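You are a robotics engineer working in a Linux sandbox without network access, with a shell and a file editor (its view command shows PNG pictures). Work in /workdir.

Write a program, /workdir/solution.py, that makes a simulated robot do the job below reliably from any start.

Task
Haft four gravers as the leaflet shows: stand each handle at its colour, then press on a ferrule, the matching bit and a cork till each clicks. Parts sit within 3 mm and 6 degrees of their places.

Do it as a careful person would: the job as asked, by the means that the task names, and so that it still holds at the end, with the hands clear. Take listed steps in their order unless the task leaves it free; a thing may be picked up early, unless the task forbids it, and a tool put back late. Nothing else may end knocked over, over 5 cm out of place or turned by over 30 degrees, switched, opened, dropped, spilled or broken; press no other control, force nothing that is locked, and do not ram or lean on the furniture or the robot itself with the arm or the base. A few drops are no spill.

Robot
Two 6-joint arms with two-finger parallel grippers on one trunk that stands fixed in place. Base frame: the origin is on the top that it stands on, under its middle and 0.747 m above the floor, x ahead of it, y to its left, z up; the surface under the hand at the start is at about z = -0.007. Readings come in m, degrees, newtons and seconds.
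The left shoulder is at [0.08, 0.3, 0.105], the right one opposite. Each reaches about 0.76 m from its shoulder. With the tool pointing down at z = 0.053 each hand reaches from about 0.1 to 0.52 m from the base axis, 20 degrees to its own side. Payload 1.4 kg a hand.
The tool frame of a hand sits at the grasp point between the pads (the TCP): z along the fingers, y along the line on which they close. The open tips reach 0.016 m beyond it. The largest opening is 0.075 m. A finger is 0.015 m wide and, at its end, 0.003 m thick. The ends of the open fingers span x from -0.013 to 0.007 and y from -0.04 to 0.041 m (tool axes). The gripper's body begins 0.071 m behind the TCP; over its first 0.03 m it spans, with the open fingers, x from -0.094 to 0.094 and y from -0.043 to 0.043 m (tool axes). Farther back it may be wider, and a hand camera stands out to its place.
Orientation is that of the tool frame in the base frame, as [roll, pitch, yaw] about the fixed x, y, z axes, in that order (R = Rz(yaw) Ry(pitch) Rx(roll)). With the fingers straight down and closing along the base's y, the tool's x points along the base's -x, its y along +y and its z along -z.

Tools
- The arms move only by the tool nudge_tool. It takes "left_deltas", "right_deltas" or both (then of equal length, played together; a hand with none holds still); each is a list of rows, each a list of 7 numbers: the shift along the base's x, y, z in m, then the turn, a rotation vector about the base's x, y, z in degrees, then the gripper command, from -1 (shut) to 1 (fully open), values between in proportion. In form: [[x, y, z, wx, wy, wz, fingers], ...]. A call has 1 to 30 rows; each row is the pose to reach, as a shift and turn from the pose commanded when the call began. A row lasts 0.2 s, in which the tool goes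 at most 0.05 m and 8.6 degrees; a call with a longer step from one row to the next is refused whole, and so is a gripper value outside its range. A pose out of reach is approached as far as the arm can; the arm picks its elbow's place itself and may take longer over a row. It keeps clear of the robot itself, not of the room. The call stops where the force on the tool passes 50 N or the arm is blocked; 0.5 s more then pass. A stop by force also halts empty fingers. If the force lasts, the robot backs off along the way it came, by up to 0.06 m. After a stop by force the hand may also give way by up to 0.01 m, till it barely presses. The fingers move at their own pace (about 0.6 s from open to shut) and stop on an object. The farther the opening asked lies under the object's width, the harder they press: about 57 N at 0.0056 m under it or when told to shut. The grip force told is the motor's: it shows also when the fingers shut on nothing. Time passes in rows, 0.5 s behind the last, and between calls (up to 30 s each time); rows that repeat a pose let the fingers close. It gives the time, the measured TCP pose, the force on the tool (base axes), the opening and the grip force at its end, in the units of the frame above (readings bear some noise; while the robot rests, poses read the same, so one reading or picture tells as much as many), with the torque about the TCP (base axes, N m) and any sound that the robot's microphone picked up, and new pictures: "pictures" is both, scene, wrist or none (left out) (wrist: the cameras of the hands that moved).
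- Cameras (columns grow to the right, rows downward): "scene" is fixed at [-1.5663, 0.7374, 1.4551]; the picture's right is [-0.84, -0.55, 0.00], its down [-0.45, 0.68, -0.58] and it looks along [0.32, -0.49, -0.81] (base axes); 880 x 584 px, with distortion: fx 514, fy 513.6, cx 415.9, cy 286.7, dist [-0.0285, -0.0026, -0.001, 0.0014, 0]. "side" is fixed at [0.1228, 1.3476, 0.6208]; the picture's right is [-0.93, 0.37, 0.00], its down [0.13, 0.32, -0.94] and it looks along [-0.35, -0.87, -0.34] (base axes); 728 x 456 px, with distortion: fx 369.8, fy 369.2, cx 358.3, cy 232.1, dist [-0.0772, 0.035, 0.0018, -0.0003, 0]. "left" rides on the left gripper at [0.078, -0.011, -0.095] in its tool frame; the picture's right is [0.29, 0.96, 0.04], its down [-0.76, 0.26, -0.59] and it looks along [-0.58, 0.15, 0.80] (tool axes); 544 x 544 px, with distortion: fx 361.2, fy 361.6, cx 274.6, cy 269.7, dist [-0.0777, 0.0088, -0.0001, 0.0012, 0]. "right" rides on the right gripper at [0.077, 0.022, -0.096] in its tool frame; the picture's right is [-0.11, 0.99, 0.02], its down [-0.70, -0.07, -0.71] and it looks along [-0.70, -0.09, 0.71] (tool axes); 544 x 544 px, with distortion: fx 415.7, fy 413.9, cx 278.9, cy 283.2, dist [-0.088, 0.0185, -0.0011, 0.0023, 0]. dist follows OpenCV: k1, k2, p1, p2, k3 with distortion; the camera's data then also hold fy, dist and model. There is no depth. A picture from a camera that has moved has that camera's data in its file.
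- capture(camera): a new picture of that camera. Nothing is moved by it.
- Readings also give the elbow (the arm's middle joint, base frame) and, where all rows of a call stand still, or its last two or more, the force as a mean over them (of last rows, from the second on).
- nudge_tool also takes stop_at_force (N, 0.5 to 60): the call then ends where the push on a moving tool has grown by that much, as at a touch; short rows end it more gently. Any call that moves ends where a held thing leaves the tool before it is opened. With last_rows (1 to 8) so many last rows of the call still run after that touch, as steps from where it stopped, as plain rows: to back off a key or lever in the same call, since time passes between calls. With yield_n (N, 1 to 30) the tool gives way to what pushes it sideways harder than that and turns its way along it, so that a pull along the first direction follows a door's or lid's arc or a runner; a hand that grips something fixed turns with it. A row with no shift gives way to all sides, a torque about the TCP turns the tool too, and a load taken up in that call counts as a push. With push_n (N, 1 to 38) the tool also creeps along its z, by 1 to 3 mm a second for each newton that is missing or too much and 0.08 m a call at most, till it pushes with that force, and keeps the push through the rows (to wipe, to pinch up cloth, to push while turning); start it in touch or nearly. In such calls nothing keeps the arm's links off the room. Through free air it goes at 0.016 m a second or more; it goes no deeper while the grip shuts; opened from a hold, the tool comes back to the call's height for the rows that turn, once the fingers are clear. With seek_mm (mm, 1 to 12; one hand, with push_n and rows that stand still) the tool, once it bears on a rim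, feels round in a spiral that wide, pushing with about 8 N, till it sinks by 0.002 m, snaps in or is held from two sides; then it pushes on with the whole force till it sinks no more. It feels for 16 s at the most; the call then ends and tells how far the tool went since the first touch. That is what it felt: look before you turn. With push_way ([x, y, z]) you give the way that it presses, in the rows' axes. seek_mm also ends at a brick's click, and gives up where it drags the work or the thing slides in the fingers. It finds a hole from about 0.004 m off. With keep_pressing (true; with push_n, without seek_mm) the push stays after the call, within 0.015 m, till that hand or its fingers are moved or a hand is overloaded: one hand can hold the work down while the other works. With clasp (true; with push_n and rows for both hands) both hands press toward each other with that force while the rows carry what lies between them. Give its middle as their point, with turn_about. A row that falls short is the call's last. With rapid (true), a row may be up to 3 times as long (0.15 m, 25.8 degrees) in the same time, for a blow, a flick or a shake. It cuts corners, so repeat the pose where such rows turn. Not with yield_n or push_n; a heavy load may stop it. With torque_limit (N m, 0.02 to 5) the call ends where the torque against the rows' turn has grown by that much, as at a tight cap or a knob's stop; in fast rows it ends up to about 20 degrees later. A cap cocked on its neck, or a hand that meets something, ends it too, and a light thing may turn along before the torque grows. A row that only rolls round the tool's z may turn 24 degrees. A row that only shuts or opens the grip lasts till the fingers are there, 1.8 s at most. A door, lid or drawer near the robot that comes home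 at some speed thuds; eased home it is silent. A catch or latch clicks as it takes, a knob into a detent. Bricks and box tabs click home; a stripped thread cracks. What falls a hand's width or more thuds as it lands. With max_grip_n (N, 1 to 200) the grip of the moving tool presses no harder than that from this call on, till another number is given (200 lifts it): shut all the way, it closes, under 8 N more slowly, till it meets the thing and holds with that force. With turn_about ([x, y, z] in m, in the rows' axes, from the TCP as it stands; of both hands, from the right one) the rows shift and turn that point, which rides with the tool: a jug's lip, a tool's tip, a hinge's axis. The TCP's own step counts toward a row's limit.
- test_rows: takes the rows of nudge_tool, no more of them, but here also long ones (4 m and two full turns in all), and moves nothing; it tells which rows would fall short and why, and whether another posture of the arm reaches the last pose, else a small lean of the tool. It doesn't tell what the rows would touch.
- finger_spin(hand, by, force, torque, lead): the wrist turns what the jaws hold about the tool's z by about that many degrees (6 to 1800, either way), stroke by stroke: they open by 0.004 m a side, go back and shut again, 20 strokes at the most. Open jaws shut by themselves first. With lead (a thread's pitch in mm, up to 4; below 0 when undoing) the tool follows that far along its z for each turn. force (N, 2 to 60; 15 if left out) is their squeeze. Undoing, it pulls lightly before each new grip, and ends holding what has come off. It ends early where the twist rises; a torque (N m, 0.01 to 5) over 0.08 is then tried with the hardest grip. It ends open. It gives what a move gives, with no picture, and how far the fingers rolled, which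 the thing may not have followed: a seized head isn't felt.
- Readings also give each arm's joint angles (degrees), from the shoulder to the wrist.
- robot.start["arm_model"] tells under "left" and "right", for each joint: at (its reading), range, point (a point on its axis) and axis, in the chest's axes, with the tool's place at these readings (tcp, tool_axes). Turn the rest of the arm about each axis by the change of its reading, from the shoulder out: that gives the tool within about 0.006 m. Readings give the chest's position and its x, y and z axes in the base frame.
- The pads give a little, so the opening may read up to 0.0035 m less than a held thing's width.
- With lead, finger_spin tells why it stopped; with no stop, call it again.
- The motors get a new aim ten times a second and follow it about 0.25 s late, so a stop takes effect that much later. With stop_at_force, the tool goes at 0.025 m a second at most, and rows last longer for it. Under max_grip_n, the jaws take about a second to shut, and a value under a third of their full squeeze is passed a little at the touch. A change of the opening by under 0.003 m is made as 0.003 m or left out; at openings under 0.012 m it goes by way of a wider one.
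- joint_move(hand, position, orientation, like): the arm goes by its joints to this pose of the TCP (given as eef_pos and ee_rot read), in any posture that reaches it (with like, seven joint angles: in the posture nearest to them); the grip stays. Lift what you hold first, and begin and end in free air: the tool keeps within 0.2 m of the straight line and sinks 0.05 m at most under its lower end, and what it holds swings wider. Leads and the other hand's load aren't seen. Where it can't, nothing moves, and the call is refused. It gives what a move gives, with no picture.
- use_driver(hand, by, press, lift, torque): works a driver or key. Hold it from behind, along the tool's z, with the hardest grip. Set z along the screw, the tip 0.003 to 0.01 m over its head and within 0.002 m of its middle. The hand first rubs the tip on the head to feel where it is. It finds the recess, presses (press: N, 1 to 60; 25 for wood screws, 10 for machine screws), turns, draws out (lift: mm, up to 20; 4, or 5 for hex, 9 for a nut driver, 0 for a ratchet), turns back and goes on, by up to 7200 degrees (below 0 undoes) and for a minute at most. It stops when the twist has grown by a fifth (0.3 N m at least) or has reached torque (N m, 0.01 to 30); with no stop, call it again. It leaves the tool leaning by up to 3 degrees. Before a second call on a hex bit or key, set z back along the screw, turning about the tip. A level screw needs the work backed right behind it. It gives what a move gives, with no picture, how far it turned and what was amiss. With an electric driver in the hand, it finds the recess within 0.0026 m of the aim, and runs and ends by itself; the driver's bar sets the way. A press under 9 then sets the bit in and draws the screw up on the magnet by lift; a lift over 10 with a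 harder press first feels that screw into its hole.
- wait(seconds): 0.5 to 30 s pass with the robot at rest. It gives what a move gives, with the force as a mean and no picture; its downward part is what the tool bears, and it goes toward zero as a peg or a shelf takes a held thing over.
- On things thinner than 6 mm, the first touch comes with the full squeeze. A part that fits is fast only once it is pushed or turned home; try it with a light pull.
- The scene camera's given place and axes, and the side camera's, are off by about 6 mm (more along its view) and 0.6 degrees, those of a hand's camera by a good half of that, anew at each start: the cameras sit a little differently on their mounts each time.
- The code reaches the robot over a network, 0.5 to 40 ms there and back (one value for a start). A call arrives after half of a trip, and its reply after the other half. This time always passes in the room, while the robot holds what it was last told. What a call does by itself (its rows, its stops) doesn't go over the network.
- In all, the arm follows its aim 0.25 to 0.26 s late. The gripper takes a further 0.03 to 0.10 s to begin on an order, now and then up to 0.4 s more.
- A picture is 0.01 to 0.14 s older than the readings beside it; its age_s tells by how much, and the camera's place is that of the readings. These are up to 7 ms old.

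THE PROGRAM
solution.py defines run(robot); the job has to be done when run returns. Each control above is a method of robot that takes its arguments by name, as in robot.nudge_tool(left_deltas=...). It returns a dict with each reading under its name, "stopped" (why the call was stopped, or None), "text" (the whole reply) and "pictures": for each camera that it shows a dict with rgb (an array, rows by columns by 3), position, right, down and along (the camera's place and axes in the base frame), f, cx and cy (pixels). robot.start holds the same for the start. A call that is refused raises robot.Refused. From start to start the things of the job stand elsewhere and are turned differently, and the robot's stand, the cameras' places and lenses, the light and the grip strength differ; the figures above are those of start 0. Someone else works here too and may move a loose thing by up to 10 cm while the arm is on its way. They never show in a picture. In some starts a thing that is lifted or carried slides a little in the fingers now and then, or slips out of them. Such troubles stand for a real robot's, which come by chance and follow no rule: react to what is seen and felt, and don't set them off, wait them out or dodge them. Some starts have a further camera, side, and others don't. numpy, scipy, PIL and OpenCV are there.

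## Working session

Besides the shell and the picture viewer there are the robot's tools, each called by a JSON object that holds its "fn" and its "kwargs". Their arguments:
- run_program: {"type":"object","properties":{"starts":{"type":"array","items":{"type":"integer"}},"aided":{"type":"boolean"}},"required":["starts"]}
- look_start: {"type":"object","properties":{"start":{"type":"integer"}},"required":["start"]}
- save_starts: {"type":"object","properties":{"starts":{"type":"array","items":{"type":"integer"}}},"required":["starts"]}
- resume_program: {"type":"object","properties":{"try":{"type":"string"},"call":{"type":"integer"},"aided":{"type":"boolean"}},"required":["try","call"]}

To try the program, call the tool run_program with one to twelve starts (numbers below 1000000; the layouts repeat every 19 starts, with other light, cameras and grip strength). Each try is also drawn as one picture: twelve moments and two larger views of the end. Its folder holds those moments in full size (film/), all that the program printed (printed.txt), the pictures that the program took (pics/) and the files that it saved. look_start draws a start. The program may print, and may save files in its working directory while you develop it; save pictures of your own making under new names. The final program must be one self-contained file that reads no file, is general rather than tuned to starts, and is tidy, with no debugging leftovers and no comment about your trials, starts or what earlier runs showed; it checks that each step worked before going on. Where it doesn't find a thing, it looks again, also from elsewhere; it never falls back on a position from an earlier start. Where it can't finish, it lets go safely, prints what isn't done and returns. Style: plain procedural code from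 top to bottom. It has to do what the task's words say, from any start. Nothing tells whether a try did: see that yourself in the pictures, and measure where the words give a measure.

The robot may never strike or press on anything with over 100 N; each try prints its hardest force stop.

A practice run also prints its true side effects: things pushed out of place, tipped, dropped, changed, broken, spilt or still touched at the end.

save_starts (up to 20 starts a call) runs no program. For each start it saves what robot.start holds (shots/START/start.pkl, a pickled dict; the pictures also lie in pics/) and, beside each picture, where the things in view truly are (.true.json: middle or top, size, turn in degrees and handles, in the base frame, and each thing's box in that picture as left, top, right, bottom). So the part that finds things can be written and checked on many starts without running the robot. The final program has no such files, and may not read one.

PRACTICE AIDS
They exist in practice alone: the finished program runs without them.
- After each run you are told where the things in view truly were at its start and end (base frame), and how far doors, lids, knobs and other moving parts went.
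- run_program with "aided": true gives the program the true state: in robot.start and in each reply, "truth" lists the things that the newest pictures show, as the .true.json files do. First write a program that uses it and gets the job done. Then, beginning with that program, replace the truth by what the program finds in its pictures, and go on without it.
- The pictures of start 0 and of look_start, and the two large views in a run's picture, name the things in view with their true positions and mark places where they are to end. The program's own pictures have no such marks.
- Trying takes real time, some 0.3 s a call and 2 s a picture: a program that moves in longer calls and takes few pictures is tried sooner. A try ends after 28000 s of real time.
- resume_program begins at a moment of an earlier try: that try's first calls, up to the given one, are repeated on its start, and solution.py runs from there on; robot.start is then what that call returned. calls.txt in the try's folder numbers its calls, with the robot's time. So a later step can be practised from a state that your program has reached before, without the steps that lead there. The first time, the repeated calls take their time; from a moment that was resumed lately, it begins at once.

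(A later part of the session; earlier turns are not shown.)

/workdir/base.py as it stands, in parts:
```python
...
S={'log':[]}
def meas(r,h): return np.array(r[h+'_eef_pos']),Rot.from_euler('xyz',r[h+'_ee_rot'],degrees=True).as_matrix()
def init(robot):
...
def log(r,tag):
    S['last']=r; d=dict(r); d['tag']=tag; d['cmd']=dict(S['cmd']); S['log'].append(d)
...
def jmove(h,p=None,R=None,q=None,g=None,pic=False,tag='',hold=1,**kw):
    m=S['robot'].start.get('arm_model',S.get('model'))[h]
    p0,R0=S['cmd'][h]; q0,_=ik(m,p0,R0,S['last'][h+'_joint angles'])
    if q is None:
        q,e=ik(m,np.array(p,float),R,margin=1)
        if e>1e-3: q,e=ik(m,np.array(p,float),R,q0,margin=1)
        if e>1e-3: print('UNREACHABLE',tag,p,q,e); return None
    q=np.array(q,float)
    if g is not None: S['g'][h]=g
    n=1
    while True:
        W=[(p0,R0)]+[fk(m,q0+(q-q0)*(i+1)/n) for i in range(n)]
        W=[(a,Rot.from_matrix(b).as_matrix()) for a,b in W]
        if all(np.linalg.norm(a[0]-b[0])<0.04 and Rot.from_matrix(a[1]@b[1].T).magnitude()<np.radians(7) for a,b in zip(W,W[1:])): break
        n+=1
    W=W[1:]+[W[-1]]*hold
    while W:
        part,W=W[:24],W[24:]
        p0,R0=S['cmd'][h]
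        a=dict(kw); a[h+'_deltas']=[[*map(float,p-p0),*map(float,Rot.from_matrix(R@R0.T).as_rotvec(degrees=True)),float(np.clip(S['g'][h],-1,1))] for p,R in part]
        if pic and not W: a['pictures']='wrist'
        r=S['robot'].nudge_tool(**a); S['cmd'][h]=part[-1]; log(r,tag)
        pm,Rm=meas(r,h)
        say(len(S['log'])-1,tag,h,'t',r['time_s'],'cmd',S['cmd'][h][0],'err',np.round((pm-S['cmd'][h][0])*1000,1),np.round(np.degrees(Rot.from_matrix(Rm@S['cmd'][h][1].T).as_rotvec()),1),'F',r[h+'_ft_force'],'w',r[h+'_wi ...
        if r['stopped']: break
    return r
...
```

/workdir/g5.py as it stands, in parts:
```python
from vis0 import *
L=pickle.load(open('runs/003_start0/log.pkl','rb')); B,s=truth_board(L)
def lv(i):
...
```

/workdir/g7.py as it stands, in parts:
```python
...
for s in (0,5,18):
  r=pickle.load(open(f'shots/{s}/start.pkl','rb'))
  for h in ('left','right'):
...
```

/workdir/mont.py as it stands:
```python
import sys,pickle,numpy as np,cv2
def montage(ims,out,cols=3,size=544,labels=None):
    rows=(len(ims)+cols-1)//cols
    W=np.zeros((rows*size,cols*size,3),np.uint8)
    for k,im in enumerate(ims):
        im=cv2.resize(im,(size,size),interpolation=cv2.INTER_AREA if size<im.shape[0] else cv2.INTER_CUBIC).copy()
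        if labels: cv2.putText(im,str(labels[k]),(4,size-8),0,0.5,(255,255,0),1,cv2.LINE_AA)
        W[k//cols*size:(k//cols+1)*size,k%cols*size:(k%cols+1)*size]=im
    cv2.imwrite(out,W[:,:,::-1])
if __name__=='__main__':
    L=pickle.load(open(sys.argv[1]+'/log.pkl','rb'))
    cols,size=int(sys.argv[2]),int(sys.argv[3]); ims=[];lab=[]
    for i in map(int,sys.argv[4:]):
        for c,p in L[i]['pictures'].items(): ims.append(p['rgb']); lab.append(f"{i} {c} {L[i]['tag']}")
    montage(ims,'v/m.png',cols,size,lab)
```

View /workdir/v/m.png

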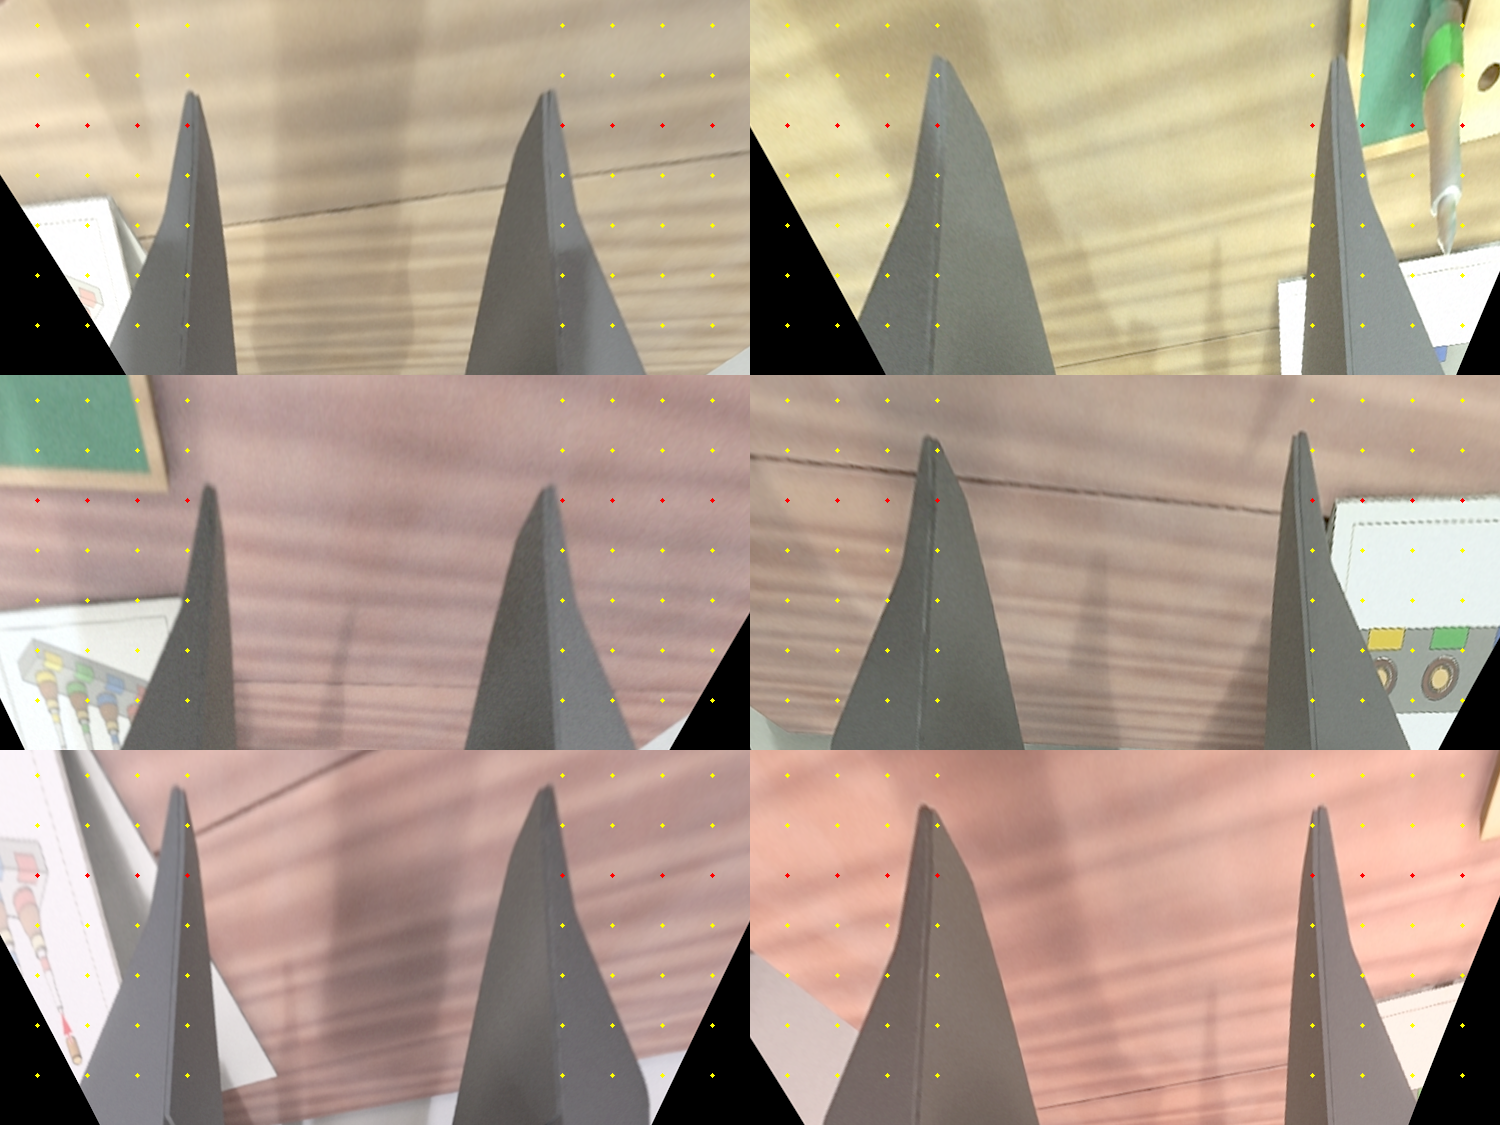

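```bash
cd /workdir; mkdir -p src; cat > src/p1_geom.py <<'E'
"""Haft four gravers: handles into the holder, then ferrules, bits and corks onto them.

Every picture of a hand camera is located against the edges of the parts board. These
fixes train a model of each arm's error, and the parts are measured by fitting their
turned profiles to the pictures. Lengths are in metres and angles in radians, but the
shape tables are in millimetres; the parts' common size factor is measured at the start.
"""
import cv2
import numpy as np
from scipy.spatial.transform import Rotation

MM = 0.001
DEG = np.pi / 180
UP = np.array([0.0, 0.0, 1.0])
SIDE = {"left": 1, "right": -1}
OTHER = {"left": "right", "right": "left"}
COLOURS = ("red", "blue", "green", "yellow")

# The arm: joints are base, shoulder, elbow, wrist pitch, wrist yaw and roll.
ARM_FOOT = np.array([0.06, 0.3, 0.105])
SHOULDER_OUT, UPPER_ARM, FOREARM, FOREARM_RISE, WRIST_LINK = 0.02, 0.264, 0.245, 0.06, 0.074
WRIST_TO_TCP = np.array([0.044, 0.0, 0.1663])
JOINT_LOW = np.array([-100, -80, 4, -86, 4, -116]) * DEG
JOINT_HIGH = np.array([110, 110, 173, 87.5, 176, 116]) * DEG
JOINT_LAG = np.array([0.25, 0.75, 0.8, 0.7, 0.6, 0.55]) * DEG
FULL_OPENING = 0.075

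# A finger, by tool z: its thickness and the x of its slanted edge. Its straight edge is at FINGER_FRONT.
FINGER_Z = np.array([-57, -50, -38, -13, 16]) * MM
FINGER_THICK = np.array([32, 28, 19, 7.5, 2.6]) * MM
FINGER_BACK = np.array([-98, -98, -62, -34, -4]) * MM
FINGER_FRONT = 7 * MM
# Its outline as the hand's camera sees it: x, distance outward from the pad, z.
FINGER_OUTLINE = np.array([[7, 19, -40], [7, 7.5, -13], [7, 2.5, 15.5], [6.5, 0, 16], [-4, 0, 16], [-50, 1.5, -29]], float)

# The board's frame has its origin on the felt's middle, x away from the robot and y to its left.
BOARD_HALF, FELT_HALF, BOARD_THICK, RIM_DROP = (111.0, 241.5), (105.4, 235.9), 11.7, 0.64
HOLDER_X, HOLDER_HALF_Y, HOLDER_TOP = (-29.3, 28.8), 108.2, 25.05
SOCKET_X, SOCKET_PITCH, SOCKET_RADIUS, SOCKET_FLOOR = 4.7, 53.2, 15.35, 7.0
TAB_X, TAB_HALF_Y = -15.45, 14.6
RACK_HALF_X, RACK_Y, RACK_TOP = 95.0, (-205.0, -181.0), 20.3

# Turned parts, foot at z = 0. "wall" is the outer profile (z, r), "rims" the circles that
# show as edges, "band" the coloured stretch and "bore" the hole's mouth (z, r).
SHAPES = {
    "handle": dict(wall=[(0, 14.2), (1, 14.8), (18, 14.8), (31.5, 14.8), (36, 14.3), (41, 12.9), (46, 10.8),
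                         (50, 9.3), (53, 9.4), (56, 10.1), (56.1, 7.1), (66.8, 7.1), (67.5, 6.6)],
                   rims=[(0.7, 14.7), (56, 10.1), (56.1, 7.1), (67.1, 7.0)], band=(18, 31.5), bore=(66.5, 3.2)),
    "ferrule": dict(wall=[(0, 9.3), (11, 9.3)], rims=[(0, 9.3), (11, 9.3), (11, 7.8)], band=None, bore=None),
    "bit": dict(wall=[(0, 2.7), (18, 2.7), (18.1, 5.7), (25.5, 5.7), (38.5, 5.7), (41, 5.7), (51, 4.4), (74.7, 4.2),
                      (74.8, 2.5), (85, 2.5), (92.8, 0.4)],
                rims=[(0, 2.6), (18.1, 5.7), (74.7, 4.2), (92.8, 0.4)], band=(25.5, 38.5), bore=None),
    "cork": dict(wall=[(0, 8.15), (23.2, 8.15)], rims=[(0, 8.1), (23.2, 8.1)], band=None, bore=(0, 3.0)),
}
# How the logarithms of red, green and blue change on leaving each colour.
LEAVING = {"red": (-2, 1.5, 0.5), "blue": (2, 0, -2), "green": (1.5, -3, 1.5), "yellow": (-1, -1.5, 2.5)}

job = {}


# ---------------------------------------------------------------- geometry

def unit(v):
    return v / (np.linalg.norm(v, axis=-1, keepdims=True) + 1e-12)


def turn(rotvec):
    return Rotation.from_rotvec(rotvec).as_matrix()


def frame(position, axes=np.eye(3)):
    position = np.asarray(position, float)
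    pose = np.zeros(np.broadcast_shapes(position.shape[:-1], axes.shape[:-2]) + (4, 4))
    pose[..., :3, :3], pose[..., :3, 3], pose[..., 3, 3] = axes, position, 1
    return pose


def carry(pose, points):
    """Points (or one point) of the frame `pose` (or of a stack of frames) in the outer frame."""
    points = np.asarray(points, float)
    if points.ndim == 1:
        return pose[..., :3, :3] @ points + pose[..., :3, 3]
    return points @ np.swapaxes(pose[..., :3, :3], -1, -2) + pose[..., None, :3, 3]


def shifted(pose, shift):
    return frame(pose[..., :3, 3] + shift, pose[..., :3, :3])


def nudged(pose, twist):
    """The pose shifted by twist[:3] and turned about its own origin by twist[3:]."""
    return frame(pose[..., :3, 3] + twist[..., :3], turn(twist[..., 3:]) @ pose[..., :3, :3])


def twist_between(start, end):
    return np.r_[end[:3, 3] - start[:3, 3], Rotation.from_matrix(end[:3, :3] @ start[:3, :3].T).as_rotvec()]


def spread(shift, angle):
    """Covariance of a twist from the deviations of its shift and its turn."""
    return np.diag(np.r_[np.ones(3) * shift, np.ones(3) * angle] ** 2)


def turned_spread(covariance, axes):
    both = np.kron(np.eye(2), axes)
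    return both @ covariance @ both.T


def axes_along(axis):
    """Some frame whose z is `axis`."""
    z = unit(np.asarray(axis, float))
    y = unit(np.cross(z, [1, 0, 0]) if abs(z[2]) > 0.7 else np.cross(UP, z))
    return np.c_[np.cross(y, z), y, z]


def tool_axes(heading, tilt):
    """Fingers closing level and leaning by `tilt` from straight down toward `heading`; the camera trails."""
    heading, tilt = np.broadcast_arrays(heading, tilt)
    angles = np.stack([np.zeros(heading.shape), -tilt, heading], -1)
    return Rotation.from_euler("xyz", angles).as_matrix() * [-1, 1, -1]


def combinations(*values):
    return [grid.ravel() for grid in np.meshgrid(*values, indexing="ij")]


# ---------------------------------------------------------------- the arm's kinematics

def arm_chain(hand, joints):
    """The tool's pose, and a point and the direction of each joint's axis."""
    side = SIDE[hand]
    base, shoulder, elbow, pitch, yaw, roll = np.moveaxis(np.asarray(joints)[..., None], -2, 0)
    out = np.cos(base) * [1, 0, 0] - np.sin(base) * [0, side, 0]
    across = np.cross(UP, out)
    fore = shoulder + elbow - np.pi / 2
    link = np.cos(fore + pitch) * out - np.sin(fore + pitch) * UP
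    hinge = np.sin(fore + pitch) * out + np.cos(fore + pitch) * UP
    foot = ARM_FOOT * [1, side, 1] + 0 * out
    p1 = foot + SHOULDER_OUT * out
    p2 = p1 + UPPER_ARM * (np.sin(shoulder) * out + np.cos(shoulder) * UP)
    p3 = (p2 + FOREARM * (np.cos(fore) * out - np.sin(fore) * UP)
          + FOREARM_RISE * (np.sin(fore) * out + np.cos(fore) * UP))
    wrist = p3 + WRIST_LINK * link
    z = np.sin(yaw) * link - side * np.cos(yaw) * across
    x = -np.cos(roll) * hinge + side * np.sin(roll) * np.cross(z, hinge)
    axes = np.stack([x, np.cross(z, x), z], -1)
    points = np.stack([foot, p1, p2, p3, wrist, wrist], -2)
    directions = np.stack([-side * UP + 0 * out, across, across, across, side * hinge, -side * z], -2)
    return frame(wrist + axes @ WRIST_TO_TCP, axes), points, directions


def solve_joints(hand, pose):
    """Joint angles at which the arm reads `pose`; the elbow's is negative where it is too far."""
    side = SIDE[hand]
    x, z = pose[..., :3, 0], pose[..., :3, 2]
    wrist = pose[..., :3, 3] - pose[..., :3, :3] @ WRIST_TO_TCP - ARM_FOOT * [1, side, 1]
    out = unit(wrist * [1, 1, 0])
    across = np.cross(UP, out)
    dip = np.arctan2(-z[..., 2], (z * out).sum(-1))
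    yaw = np.arccos(np.clip(-side * (z * across).sum(-1), -1, 1))
    hinge = np.sin(dip)[..., None] * out + np.cos(dip)[..., None] * UP
    roll = np.arctan2(side * (x * np.cross(z, hinge)).sum(-1), -(x * hinge).sum(-1))
    reach = (wrist * out).sum(-1) - SHOULDER_OUT - WRIST_LINK * np.cos(dip)
    height = wrist[..., 2] + WRIST_LINK * np.sin(dip)
    fore = np.hypot(FOREARM, FOREARM_RISE)
    cosine = (reach ** 2 + height ** 2 - UPPER_ARM ** 2 - fore ** 2) / (2 * UPPER_ARM * fore)
    bend = np.arccos(np.clip(cosine, -1, 1))
    shoulder = np.arctan2(reach, height) - np.arctan2(fore * np.sin(bend), UPPER_ARM + fore * np.cos(bend))
    elbow = np.where(cosine < 0.93, bend + np.arctan2(FOREARM_RISE, FOREARM), -1.0)
    base = -side * np.arctan2(out[..., 1], out[..., 0])
    return np.stack([base, shoulder, elbow, dip - shoulder - elbow + np.pi / 2, yaw, roll], -1)


def joint_room(joints):
    return np.minimum(joints - JOINT_LOW, JOINT_HIGH - joints).min(-1)


def jacobian(hand, joints, point):
    """How `point`, riding with the tool, shifts and turns with each joint."""
    _, points, directions = arm_chain(hand, joints)
    return np.swapaxes(np.concatenate([np.cross(directions, point[..., None, :] - points), directions], -1), -1, -2)
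E
cat > src/p2_vision.py <<'E'


# ---------------------------------------------------------------- pictures

def read_tool(reply, hand):
    return frame(reply[hand + "_eef_pos"], Rotation.from_euler("xyz", reply[hand + "_ee_rot"], degrees=True).as_matrix())


def make_view(reply, hand):
    picture = reply["pictures"][hand]
    return dict(hand=hand, image=np.asarray(picture["rgb"], np.float32), width=reply[hand + "_width"],
                focal=np.array([picture["f"], picture.get("fy", picture["f"])]),
                centre=np.array([picture["cx"], picture["cy"]]), dist=np.array(picture.get("dist", np.zeros(5))))


def project(view, points):
    local = (points - view["camera"][:3, 3]) @ view["camera"][:3, :3]
    depth = np.maximum(local[..., 2], 1e-4)
    x, y = np.clip(local[..., 0] / depth, -1.3, 1.3), np.clip(local[..., 1] / depth, -1.3, 1.3)
    r2 = x * x + y * y
    k1, k2, p1, p2 = view["dist"][:4]
    radial = 1 + k1 * np.minimum(r2, 1.6) + k2 * np.minimum(r2, 1.6) ** 2
    bent = np.stack([x * radial + 2 * p1 * x * y + p2 * (r2 + 2 * x * x),
                     y * radial + p1 * (r2 + 2 * y * y) + 2 * p2 * x * y], -1)
    return bent * view["focal"] + view["centre"]


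def sample(image, pixels):
    flat = np.asarray(pixels, np.float32).reshape(-1, 2)
    padded = np.zeros((len(flat) // 512 + 1, 512, 2), np.float32)
    padded.reshape(-1, 2)[:len(flat)] = flat
    values = cv2.remap(image, padded, None, cv2.INTER_LINEAR, borderMode=cv2.BORDER_REPLICATE)
    return values.reshape((-1,) + image.shape[2:])[:len(flat)].reshape(pixels.shape[:-1] + image.shape[2:])


def in_picture(view, pixels, border=3):
    return ((pixels > border) & (pixels < np.array(view["image"].shape[1::-1]) - 1 - border)).all(-1)


def behind_fingers(view, points, margin=0.7 * MM):
    """Which points the gripper hides from its own camera."""
    mount = job[view["hand"]]["mount"]
    eye = mount[:3, 3]
    ray = (points - view["camera"][:3, 3]) @ view["camera"][:3, :3] @ mount[:3, :3].T + 1e-9
    half = view["width"] / 2
    hidden = np.zeros(points.shape[:-1], bool)
    for axis, plane in ((0, FINGER_FRONT), (1, half), (1, -half)):
        share = (plane - eye[axis]) / ray[..., axis]
        x, y, z = np.moveaxis(eye + share[..., None] * ray, -1, 0)
        outward = np.abs(y) - half
        blade = ((z < FINGER_Z[-1] + margin) & (x < FINGER_FRONT + margin)
                 & (x > np.interp(z, FINGER_Z, FINGER_BACK) - margin)
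                 & (outward > -margin) & (outward < np.interp(z, FINGER_Z, FINGER_THICK) + margin))
        hidden |= (share > 0) & (share < 1) & (blade | ((z < FINGER_Z[0]) & (x < FINGER_FRONT + margin)))
    return hidden


def in_sight(view, points):
    return in_picture(view, project(view, points)) & ~behind_fingers(view, points)


# ---------------------------------------------------------------- edge models
# An edge model has a row for each point: place, direction along the edge, direction across it,
# and the weights of the colour step across it (all zero for a step of any kind).

def edge_rows(place, along, across, step=(0, 0, 0)):
    return np.hstack(np.broadcast_arrays(place, along, across, step)).astype(float)


def carry_edges(pose, edges):
    axes = pose[:3, :3].T
    return np.c_[carry(pose, edges[:, :3]), edges[:, 3:6] @ axes, edges[:, 6:9] @ axes, edges[:, 9:]]


def line_edges(start, end, across, step, spacing):
    start, end = np.array(start, float), np.array(end, float)
    count = max(1, round(np.linalg.norm(end - start) / spacing))
    return edge_rows(start + (np.arange(count)[:, None] + 0.5) / count * (end - start), unit(end - start), across, step)


def rectangle_edges(xs, ys, z, step, spacing):
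    corners = np.array([(xs[0], ys[0], z), (xs[1], ys[0], z), (xs[1], ys[1], z), (xs[0], ys[1], z)])
    return [line_edges(a, b, unit(np.cross(b - a, UP)), step, spacing)
            for a, b in zip(corners, np.roll(corners, -1, 0))]


def circle_edges(centre, radius, count, step=(0, 0, 0), across=None):
    angle = (np.arange(count) + 0.4) * 2 * np.pi / count
    radial = np.c_[np.cos(angle), np.sin(angle), 0 * angle]
    return edge_rows(centre + radius * radial, np.cross(UP, radial), radial if across is None else across, step)


def socket_y(index):
    return SOCKET_PITCH * (1.5 - index)


def board_edges():
    both = np.array([-1, 1])
    rows = rectangle_edges(both * FELT_HALF[0], both * FELT_HALF[1], 0, (3, -3, 0), 5)
    rows += rectangle_edges(both * BOARD_HALF[0], both * BOARD_HALF[1], -RIM_DROP, (-2, -2, -1), 11)
    rows += rectangle_edges(HOLDER_X, both * HOLDER_HALF_Y, HOLDER_TOP, (-2, 0, -1), 5)
    rows += rectangle_edges(both * RACK_HALF_X, RACK_Y, RACK_TOP, (-2, 0, 0), 8)
    for index, colour in enumerate(job["sockets"]):
        y = socket_y(index)
        rows += rectangle_edges((HOLDER_X[0], TAB_X), y + both * TAB_HALF_Y, HOLDER_TOP, LEAVING[colour], 4.5)[:3]
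        if not job["stacks"][index]:
            rows.append(circle_edges([SOCKET_X, y, HOLDER_TOP], SOCKET_RADIUS, 24, (1.2, 1.2, 1.2)))
    edges = np.vstack(rows)
    edges[:, :3] *= job["mm"]
    return carry_edges(job["board"], edges)


def finger_edges(width):
    rows = []
    for side in (1, -1):
        outline = (FINGER_OUTLINE * MM + [0, width / 2, 0]) * [1, side, 1]
        acrosses = [(0, side, 0), (0, side, 0), (0, 0, 1), (0, -side, 0), (0, -side, 0)]
        for start, end, across in zip(outline, outline[1:], acrosses):
            spacing = min(1.5 * MM, np.linalg.norm(end - start) / 6)
            rows.append(line_edges(start, end, across, (1.5, 1, 0.3), spacing))
    return np.vstack(rows)


def length_of(kind):
    return SHAPES[kind]["wall"][-1][0] * job["mm"]


def radius_of(kind):
    return max(r for _, r in SHAPES[kind]["wall"]) * job["mm"]


def point_on(kind, pose, height):
    """The point of a part's axis `height` mm over its foot. A part's frame lies in its middle."""
    return pose[..., :3, 3] + pose[..., :3, 2] * (height * job["mm"] - length_of(kind) / 2)


def part_edges(part, pose, eye):
    """The outline and the circles of a turned part that can be seen from `eye`."""
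    shape = SHAPES[part["kind"]]
    heights, radii = np.array(shape["wall"], float).T
    foot = frame(point_on(part["kind"], pose, 0), pose[:3, :3])
    eye = carry(np.linalg.inv(foot), eye) / job["mm"]
    rows = [circle_edges(z * UP, r, int(10 + 2.6 * r)) for z, r in shape["rims"]]
    if shape["bore"]:
        rows.append(circle_edges(shape["bore"][0] * UP, shape["bore"][1], 20, (1, 1, 1)))
    if shape["band"]:
        for z, way in zip(shape["band"], (-UP, UP)):
            r = np.interp(z, heights, radii)
            rows.append(circle_edges(z * UP, r, int(16 + 2.6 * r), LEAVING[part["colour"]], way))
    z = np.arange(0.9, heights[-1] - 0.5, 1.5)
    r = np.interp(z, heights, radii)
    slope = (np.interp(z + 0.4, heights, radii) - np.interp(z - 0.4, heights, radii)) / 0.8
    cosine = (r + slope * (eye[2] - z)) / (np.hypot(eye[0], eye[1]) + 1e-9)
    z, r, slope, cosine = (a[(np.abs(cosine) < 1) & (np.abs(slope) < 1), None] for a in (z, r, slope, cosine))
    for side in (1, -1):
        angle = np.arctan2(eye[1], eye[0]) + side * np.arccos(cosine)
        radial = np.c_[np.cos(angle), np.sin(angle), 0 * angle]
        rows.append(edge_rows(r * radial + z * UP, unit(slope * radial + UP), radial))
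    edges = np.vstack(rows)
    way = edges[:, None, :3] + unit(eye - edges[:, None, :3]) * np.geomspace(0.6, 80, 22)[:, None]
    off_axis = np.hypot(way[..., 0], way[..., 1])
    solid = (way[..., 2] > 0.1) & (way[..., 2] < heights[-1] - 0.5) & (off_axis < np.interp(way[..., 2], heights, radii) - 0.2)
    if part["kind"] == "handle":
        solid &= way[..., 2] < shape["bore"][0] - 0.1
    edges = edges[~solid.any(1)]
    edges[:, :3] *= job["mm"]
    return carry_edges(foot, edges)


# ---------------------------------------------------------------- fitting edge models to pictures

def edge_pixels(view, edges):
    """Where the edge points lie in the picture, and the unit normals across them."""
    pixels = project(view, edges[:, :3])
    along = unit(project(view, edges[:, :3] + 1e-4 * edges[:, 3:6]) - pixels)
    normals = along[:, ::-1] * [-1, 1]
    across = project(view, edges[:, :3] + 1e-4 * edges[:, 6:9]) - pixels
    return pixels, normals * np.where((normals * across).sum(1) < 0, -1, 1)[:, None]


def edge_hits(view, pixels, normals, steps, reach):
    """Offsets and strengths of the best colour steps found along each normal."""
    offsets = np.arange(-reach - 3, reach + 4)
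    line = pixels[:, None] + offsets[:, None] * normals[:, None]
    sideways = normals[:, None, ::-1] * [-1, 1]
    profile = np.mean([sample(view["image"], line + k * sideways) for k in (-1.2, 0, 1.2)], 0)
    slope = np.linalg.norm(profile[:, 3:-1] - profile[:, 1:-3], axis=2)
    change = np.log(profile[:, 5:-1] + 12) - np.log(profile[:, 1:-5] + 12)
    strength = np.where(steps.any(1)[:, None], (change * steps[:, None]).sum(2), 2.2 * np.linalg.norm(change, axis=2))
    before, here, after = slope[:, :-2], slope[:, 1:-1], slope[:, 2:]
    strength *= (here >= before) & (here > after) & (here > 5) & (strength > 0.3) & in_picture(view, line[:, 3:-3], 2)
    offsets = offsets[3:-3] + 0.5 * (before - after) / np.minimum(before - 2 * here + after, -1e-6)
    best = np.argsort(-strength, axis=1)[:, :2 + min(4, reach // 4)]
    strength, offsets = np.take_along_axis(strength, best, 1), np.take_along_axis(offsets, best, 1)
    return np.where(strength > 0, offsets, 999), np.minimum(strength, 1)


def settle_twists(twists, slopes, offsets, strength, prior, so_far, sigmas):
    """Robust least squares from several first guesses; gives the best twist, its information and misfits."""
    for sigma in sigmas:
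        weight = strength / (1 + ((offsets - (twists @ slopes.T)[..., None]) / sigma) ** 2) ** 2
        chosen = offsets[np.arange(len(offsets)), weight.argmax(2)]
        weighted = slopes.T * weight.max(2)[:, None] / (2 * sigma) ** 2
        information = weighted @ slopes + prior
        twists = np.linalg.solve(information, weighted @ chosen[..., None] - (prior @ so_far)[:, None])[..., 0]
    misfit = chosen - twists @ slopes.T
    total = twists + so_far
    best = np.argmax((weight.max(2) / (1 + (misfit / (2 * sigma)) ** 2)).sum(1) - 0.3 * (total @ prior * total).sum(1))
    return twists[best], information[best], misfit[best]


def fit_edges(pose, covariance, sightings, sign=1):
    """Refine `pose` so that the (view, edge model) pairs of sightings(pose) lie on edges of the pictures.

    With sign -1 the pose is that of the camera. Gives the pose, its covariance, and how many
    edge points were found and how many were looked for.
    """
    prior = np.zeros((7, 7))
    prior[:6, :6], prior[6, 6] = np.linalg.inv(covariance), 0.25 ** -2
    total, fitted = np.zeros(7), pose
    for reach, sigmas in ((None, None), (6, (2.5, 1.8, 1.2, 0.8)), (3, (0.8, 0.6, 0.5))):
        looks = []
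        for view, edges in sightings(fitted):
            edges = edges[in_picture(view, project(view, edges[:, :3]))]
            pixels, normals = edge_pixels(view, edges)
            shift = np.stack([((project(view, edges[:, :3] + 1e-5 * way) - pixels) * normals).sum(1) / 1e-5
                              for way in np.eye(3)], 1) * sign
            slopes = np.c_[shift, np.cross(edges[:, :3] - fitted[:3, 3], shift), np.ones(len(edges))]
            looks.append((view, pixels + total[6] * normals, normals, edges[:, 9:], slopes))
        slopes = np.vstack([look[4] for look in looks] + [np.zeros((0, 7))])
        if len(slopes) < 12:
            return dict(pose=pose, covariance=covariance, found=0, sought=len(slopes), share=0.0)
        twists = np.zeros((1, 7))
        first = reach is None
        if first:
            twists = np.random.default_rng(0).normal(size=(1500, 7)) @ np.linalg.cholesky(np.linalg.inv(prior)).T
            twists[0] = 0
            reach = int(np.clip(2.5 * np.percentile((twists[:200] @ slopes.T).std(0), 85) + 2, 4, 60))
            sigmas = np.geomspace(max(1.2, reach / 7), max(0.8, reach / 30), 7)
        offsets, strength = map(np.vstack, zip(*(edge_hits(*look[:4], reach) for look in looks)))
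        if first:
            grid = np.arange(-reach, reach + 1)
            table = (strength[..., None] / (1 + ((offsets[..., None] - grid) / sigmas[0]) ** 2)).max(1)
            cells = np.clip(np.rint(twists @ slopes.T).astype(int) + reach, 0, 2 * reach)
            votes = table[np.arange(len(table)), cells].sum(1)
            twists = twists[np.r_[0, np.argsort(-votes)[:14]]]
        twist, information, misfit = settle_twists(twists, slopes, offsets, strength, prior, total, sigmas)
        total += twist
        fitted = nudged(pose, total[:6])
    found = int((np.abs(misfit) < 1).sum())
    return dict(pose=fitted, covariance=np.linalg.inv(information)[:6, :6], found=found, sought=len(misfit),
                share=found / len(misfit))


def visible_edges(view, part, pose):
    edges = part_edges(part, pose, view["camera"][:3, 3])
    return edges[~behind_fingers(view, edges[:, :3])]


def fit_part(part, pose, covariance, views):
    return fit_edges(pose, covariance, lambda at: [(view, visible_edges(view, part, at)) for view in views])


def fit_mount(mount, views):
    """Where the camera truly sits in the tool frame, from the fingers' outline."""
    covariance = turned_spread(spread([4 * MM, 4 * MM, 8 * MM], 0.4 * DEG), mount[:3, :3])
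    return fit_edges(mount, covariance,
                     lambda at: [(dict(view, camera=at), finger_edges(view["width"])) for view in views], -1)
E
cat > lib.py <<'E'
import glob,pickle,sys,time
for _f in sorted(glob.glob('/workdir/src/p*.py')): exec(compile(open(_f).read(),_f,'exec'))
from mont import montage
np.set_printoptions(precision=2,suppress=True,linewidth=200)
def given_cam(r,h):
    p=r['pictures'][h]; return frame(p['position'],Rotation.from_matrix(np.c_[p['right'],p['down'],p['along']]).as_matrix())
def overlay(view,pts,box=None,z=1,col=(0,255,255),im=None):
    u=project(view,pts)
    if box is None: x0=y0=0; w=view['image'].shape[0]
    elif box=='auto':
        lo,hi=np.clip(u.min(0),0,543),np.clip(u.max(0),0,543); w=int(max(hi-lo)*1.3+10); x0,y0=((lo+hi)/2-w/2).astype(int); z=400/w
    else: x0,y0,w=box
    im=cv2.warpAffine(view['image'].astype(np.uint8),np.array([[z,0,-x0*z],[0,z,-y0*z]],float),(int(w*z),int(w*z)),flags=cv2.INTER_CUBIC)
    for p in u: cv2.circle(im,tuple(np.round((p-[x0,y0])*z*8).astype(int)),8,col,-1,cv2.LINE_AA,3)
    return im
E
cat > t1.py <<'E'
from lib import *
import lib
C=[]
for s in range(19):
    r=pickle.load(open(f'shots/{s}/start.pkl','rb'))
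    for h in SIDE:
        q=np.radians(r[h+'_joint angles'])[[0,1,3,4,5,6]]
        if s==0: print(twist_between(arm_chain(h,q)[0],read_tool(r,h))*1000,(solve_joints(h,read_tool(r,h))-q)/DEG)
        C.append([np.linalg.inv(read_tool(r,h))@given_cam(r,h),[make_view(r,h)]])
L=pickle.load(open('runs/003_start0/log.pkl','rb'))
for i in (6,17):
    h=list(L[i]['pictures'])[0]; r=L[i];q=np.radians(r[h+'_joint angles'])[[0,1,3,4,5,6]]; print(twist_between(arm_chain(h,q)[0],read_tool(r,h))*1000,(solve_joints(h,read_tool(r,h))-q)/DEG)
C[0][1]+=[make_view(L[i],'left') for i in (22,24)]; C[1][1]+=[make_view(L[i],'right') for i in (23,)]
def fe(O,w):
    rows=[]
    for side in (1,-1):
        o=(O*MM+[0,w/2,0])*[1,side,1]
        for a,b,c,n in zip(o,o[1:],[(0, side, 0), (0, side, 0), (0, 0, 1), (0, -side, 0), (0, -side, 0)],(18,18,4,7,40)): rows.append(line_edges(a,b,c,(1.5,1,.3),np.linalg.norm(b-a)/n))
    return np.vstack(rows)
O0=FINGER_OUTLINE.copy(); sd=np.array([[1,3,.01],[1,2,3],[.3,1,1],[.5,.3,.2],[2,.3,.5],[.01,2,3]]).ravel()
for it in range(5):
    O=FINGER_OUTLINE; H=np.diag(sd**-2.); g=-H@(O-O0).ravel(); F=[]
    for m0,vs in C:
        f=fit_mount(m0,vs); m=f['pose']; x=twist_between(m0,m); F.append(np.r_[m0[:3,:3].T@x[:3]*1000,m0[:3,:3].T@x[3:]/DEG,f['share']])
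        Jc=[];Jg=[];R=[]
        for v in vs:
            v=dict(v,camera=m); E=fe(O,v['width']); u,n=edge_pixels(v,E); off,st=edge_hits(v,u,n,E[:,9:],3); r=off[:,0]; w=(st[:,0]>0)/(1+(r/1)**2)*in_picture(v,u)
            Jc.append(np.stack([((project(dict(v,camera=nudged(m,d*1e-5)),E[:,:3])-u)*n).sum(1)/1e-5 for d in np.eye(6)],1)*w[:,None])
            Jg.append(np.stack([((project(v,fe(O+d.reshape(-1,3)*.01,v['width'])[:,:3])-u)*n).sum(1)/.01 for d in np.eye(18)],1)*w[:,None]); R.append(r*w)
        P=np.linalg.cholesky(np.linalg.inv(turned_spread(spread([4*MM,4*MM,8*MM],.4*DEG),m0[:3,:3]))).T
        Jc=np.vstack(Jc+[P]);Jg=np.vstack(Jg+[np.zeros((6,18))]);R=np.r_[np.concatenate(R),-P@x]
        Q=np.linalg.qr(Jc)[0]; Jg-=Q@(Q.T@Jg); H+=Jg.T@Jg; g+=Jg.T@R
    FINGER_OUTLINE+=np.linalg.solve(H,g).reshape(-1,3); F=np.array(F)
    print(FINGER_OUTLINE.round(2).tolist(),F.mean(0),F.std(0),F[:,6].min())
ims=[]
for k in np.argsort(F[:,6])[:3]:
    m0,vs=C[k]; f=fit_mount(m0,vs); ims.append(overlay(dict(vs[0],camera=f['pose']),finger_edges(vs[0]['width'])[:,:3]))
print(np.sqrt(np.diag(f['covariance']))*1000)
montage(ims,'v/m.png',3,450)
E
time python3 t1.py
```

```text
[-0.18 -0.07  0.42 -0.09 -0.15  0.  ] [ 0.01 -0.05 -0.03  0.07 -0.01  0.01]
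[-0.09 -0.17 -0.31  0.18 -0.08 -0.  ] [-0.03 -0.03  0.12 -0.09 -0.01 -0.03]
[-0.12 -0.14 -0.35 -0.67  0.75 -0.9 ] [ 0.01  0.06  0.03 -0.   -0.04 -0.06]
[ 0.1  -0.04  0.03  0.38  0.06  0.14] [-0.01  0.04 -0.04  0.03 -0.02 -0.04]
[[6.72, 19.64, -40.0], [6.81, 7.64, -11.58], [6.94, 2.59, 15.81], [6.26, 0.06, 16.03], [-4.47, -0.15, 15.54], [-50.0, 1.84, -30.78]] [-0.17  0.04 -0.86  0.31  0.02  0.02  0.75] [1.74 2.02 4.46 0.15 0.11 0.17 0.03] 0.7021276595744681
[[6.7, 19.72, -40.0], [6.8, 7.64, -11.32], [6.96, 2.62, 15.91], [6.17, 0.06, 16.07], [-4.86, -0.21, 15.3], [-50.0, 1.97, -32.44]] [-0.18 -0.69 -0.98  0.06  0.02  0.01  0.82] [1.74 2.1  4.48 0.15 0.1  0.16 0.03] 0.7566137566137566
[[6.7, 19.73, -40.0], [6.81, 7.63, -11.25], [6.97, 2.62, 15.94], [6.12, 0.06, 16.1], [-5.25, -0.24, 15.11], [-50.0, 2.06, -33.6]] [-0.19 -0.75 -1.02  0.04  0.03  0.01  0.89] [1.73 2.1  4.5  0.14 0.11 0.16 0.03] 0.8201058201058201
[[6.7, 19.74, -40.0], [6.82, 7.61, -11.23], [6.98, 2.61, 15.95], [6.08, 0.05, 16.13], [-5.62, -0.27, 14.94], [-50.0, 2.12, -34.22]] [-0.2  -0.74 -1.07  0.05  0.03  0.01  0.96] [1.73 2.1  4.5  0.14 0.11 0.17 0.03] 0.8711340206185567
[[6.72, 19.71, -40.0], [6.83, 7.6, -11.24], [6.99, 2.6, 15.95], [6.05, 0.05, 16.16], [-5.88, -0.29, 14.79], [-50.0, 2.16, -34.42]] [-0.2  -0.75 -1.1   0.04  0.03  0.01  0.97] [1.72 2.1  4.5  0.14 0.11 0.17 0.03] 0.8762886597938144
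[0.25 0.49 0.36 2.14 2.75 2.86]
real	0m4.366s
user	0m7.972s
sys	0m0.273s
```

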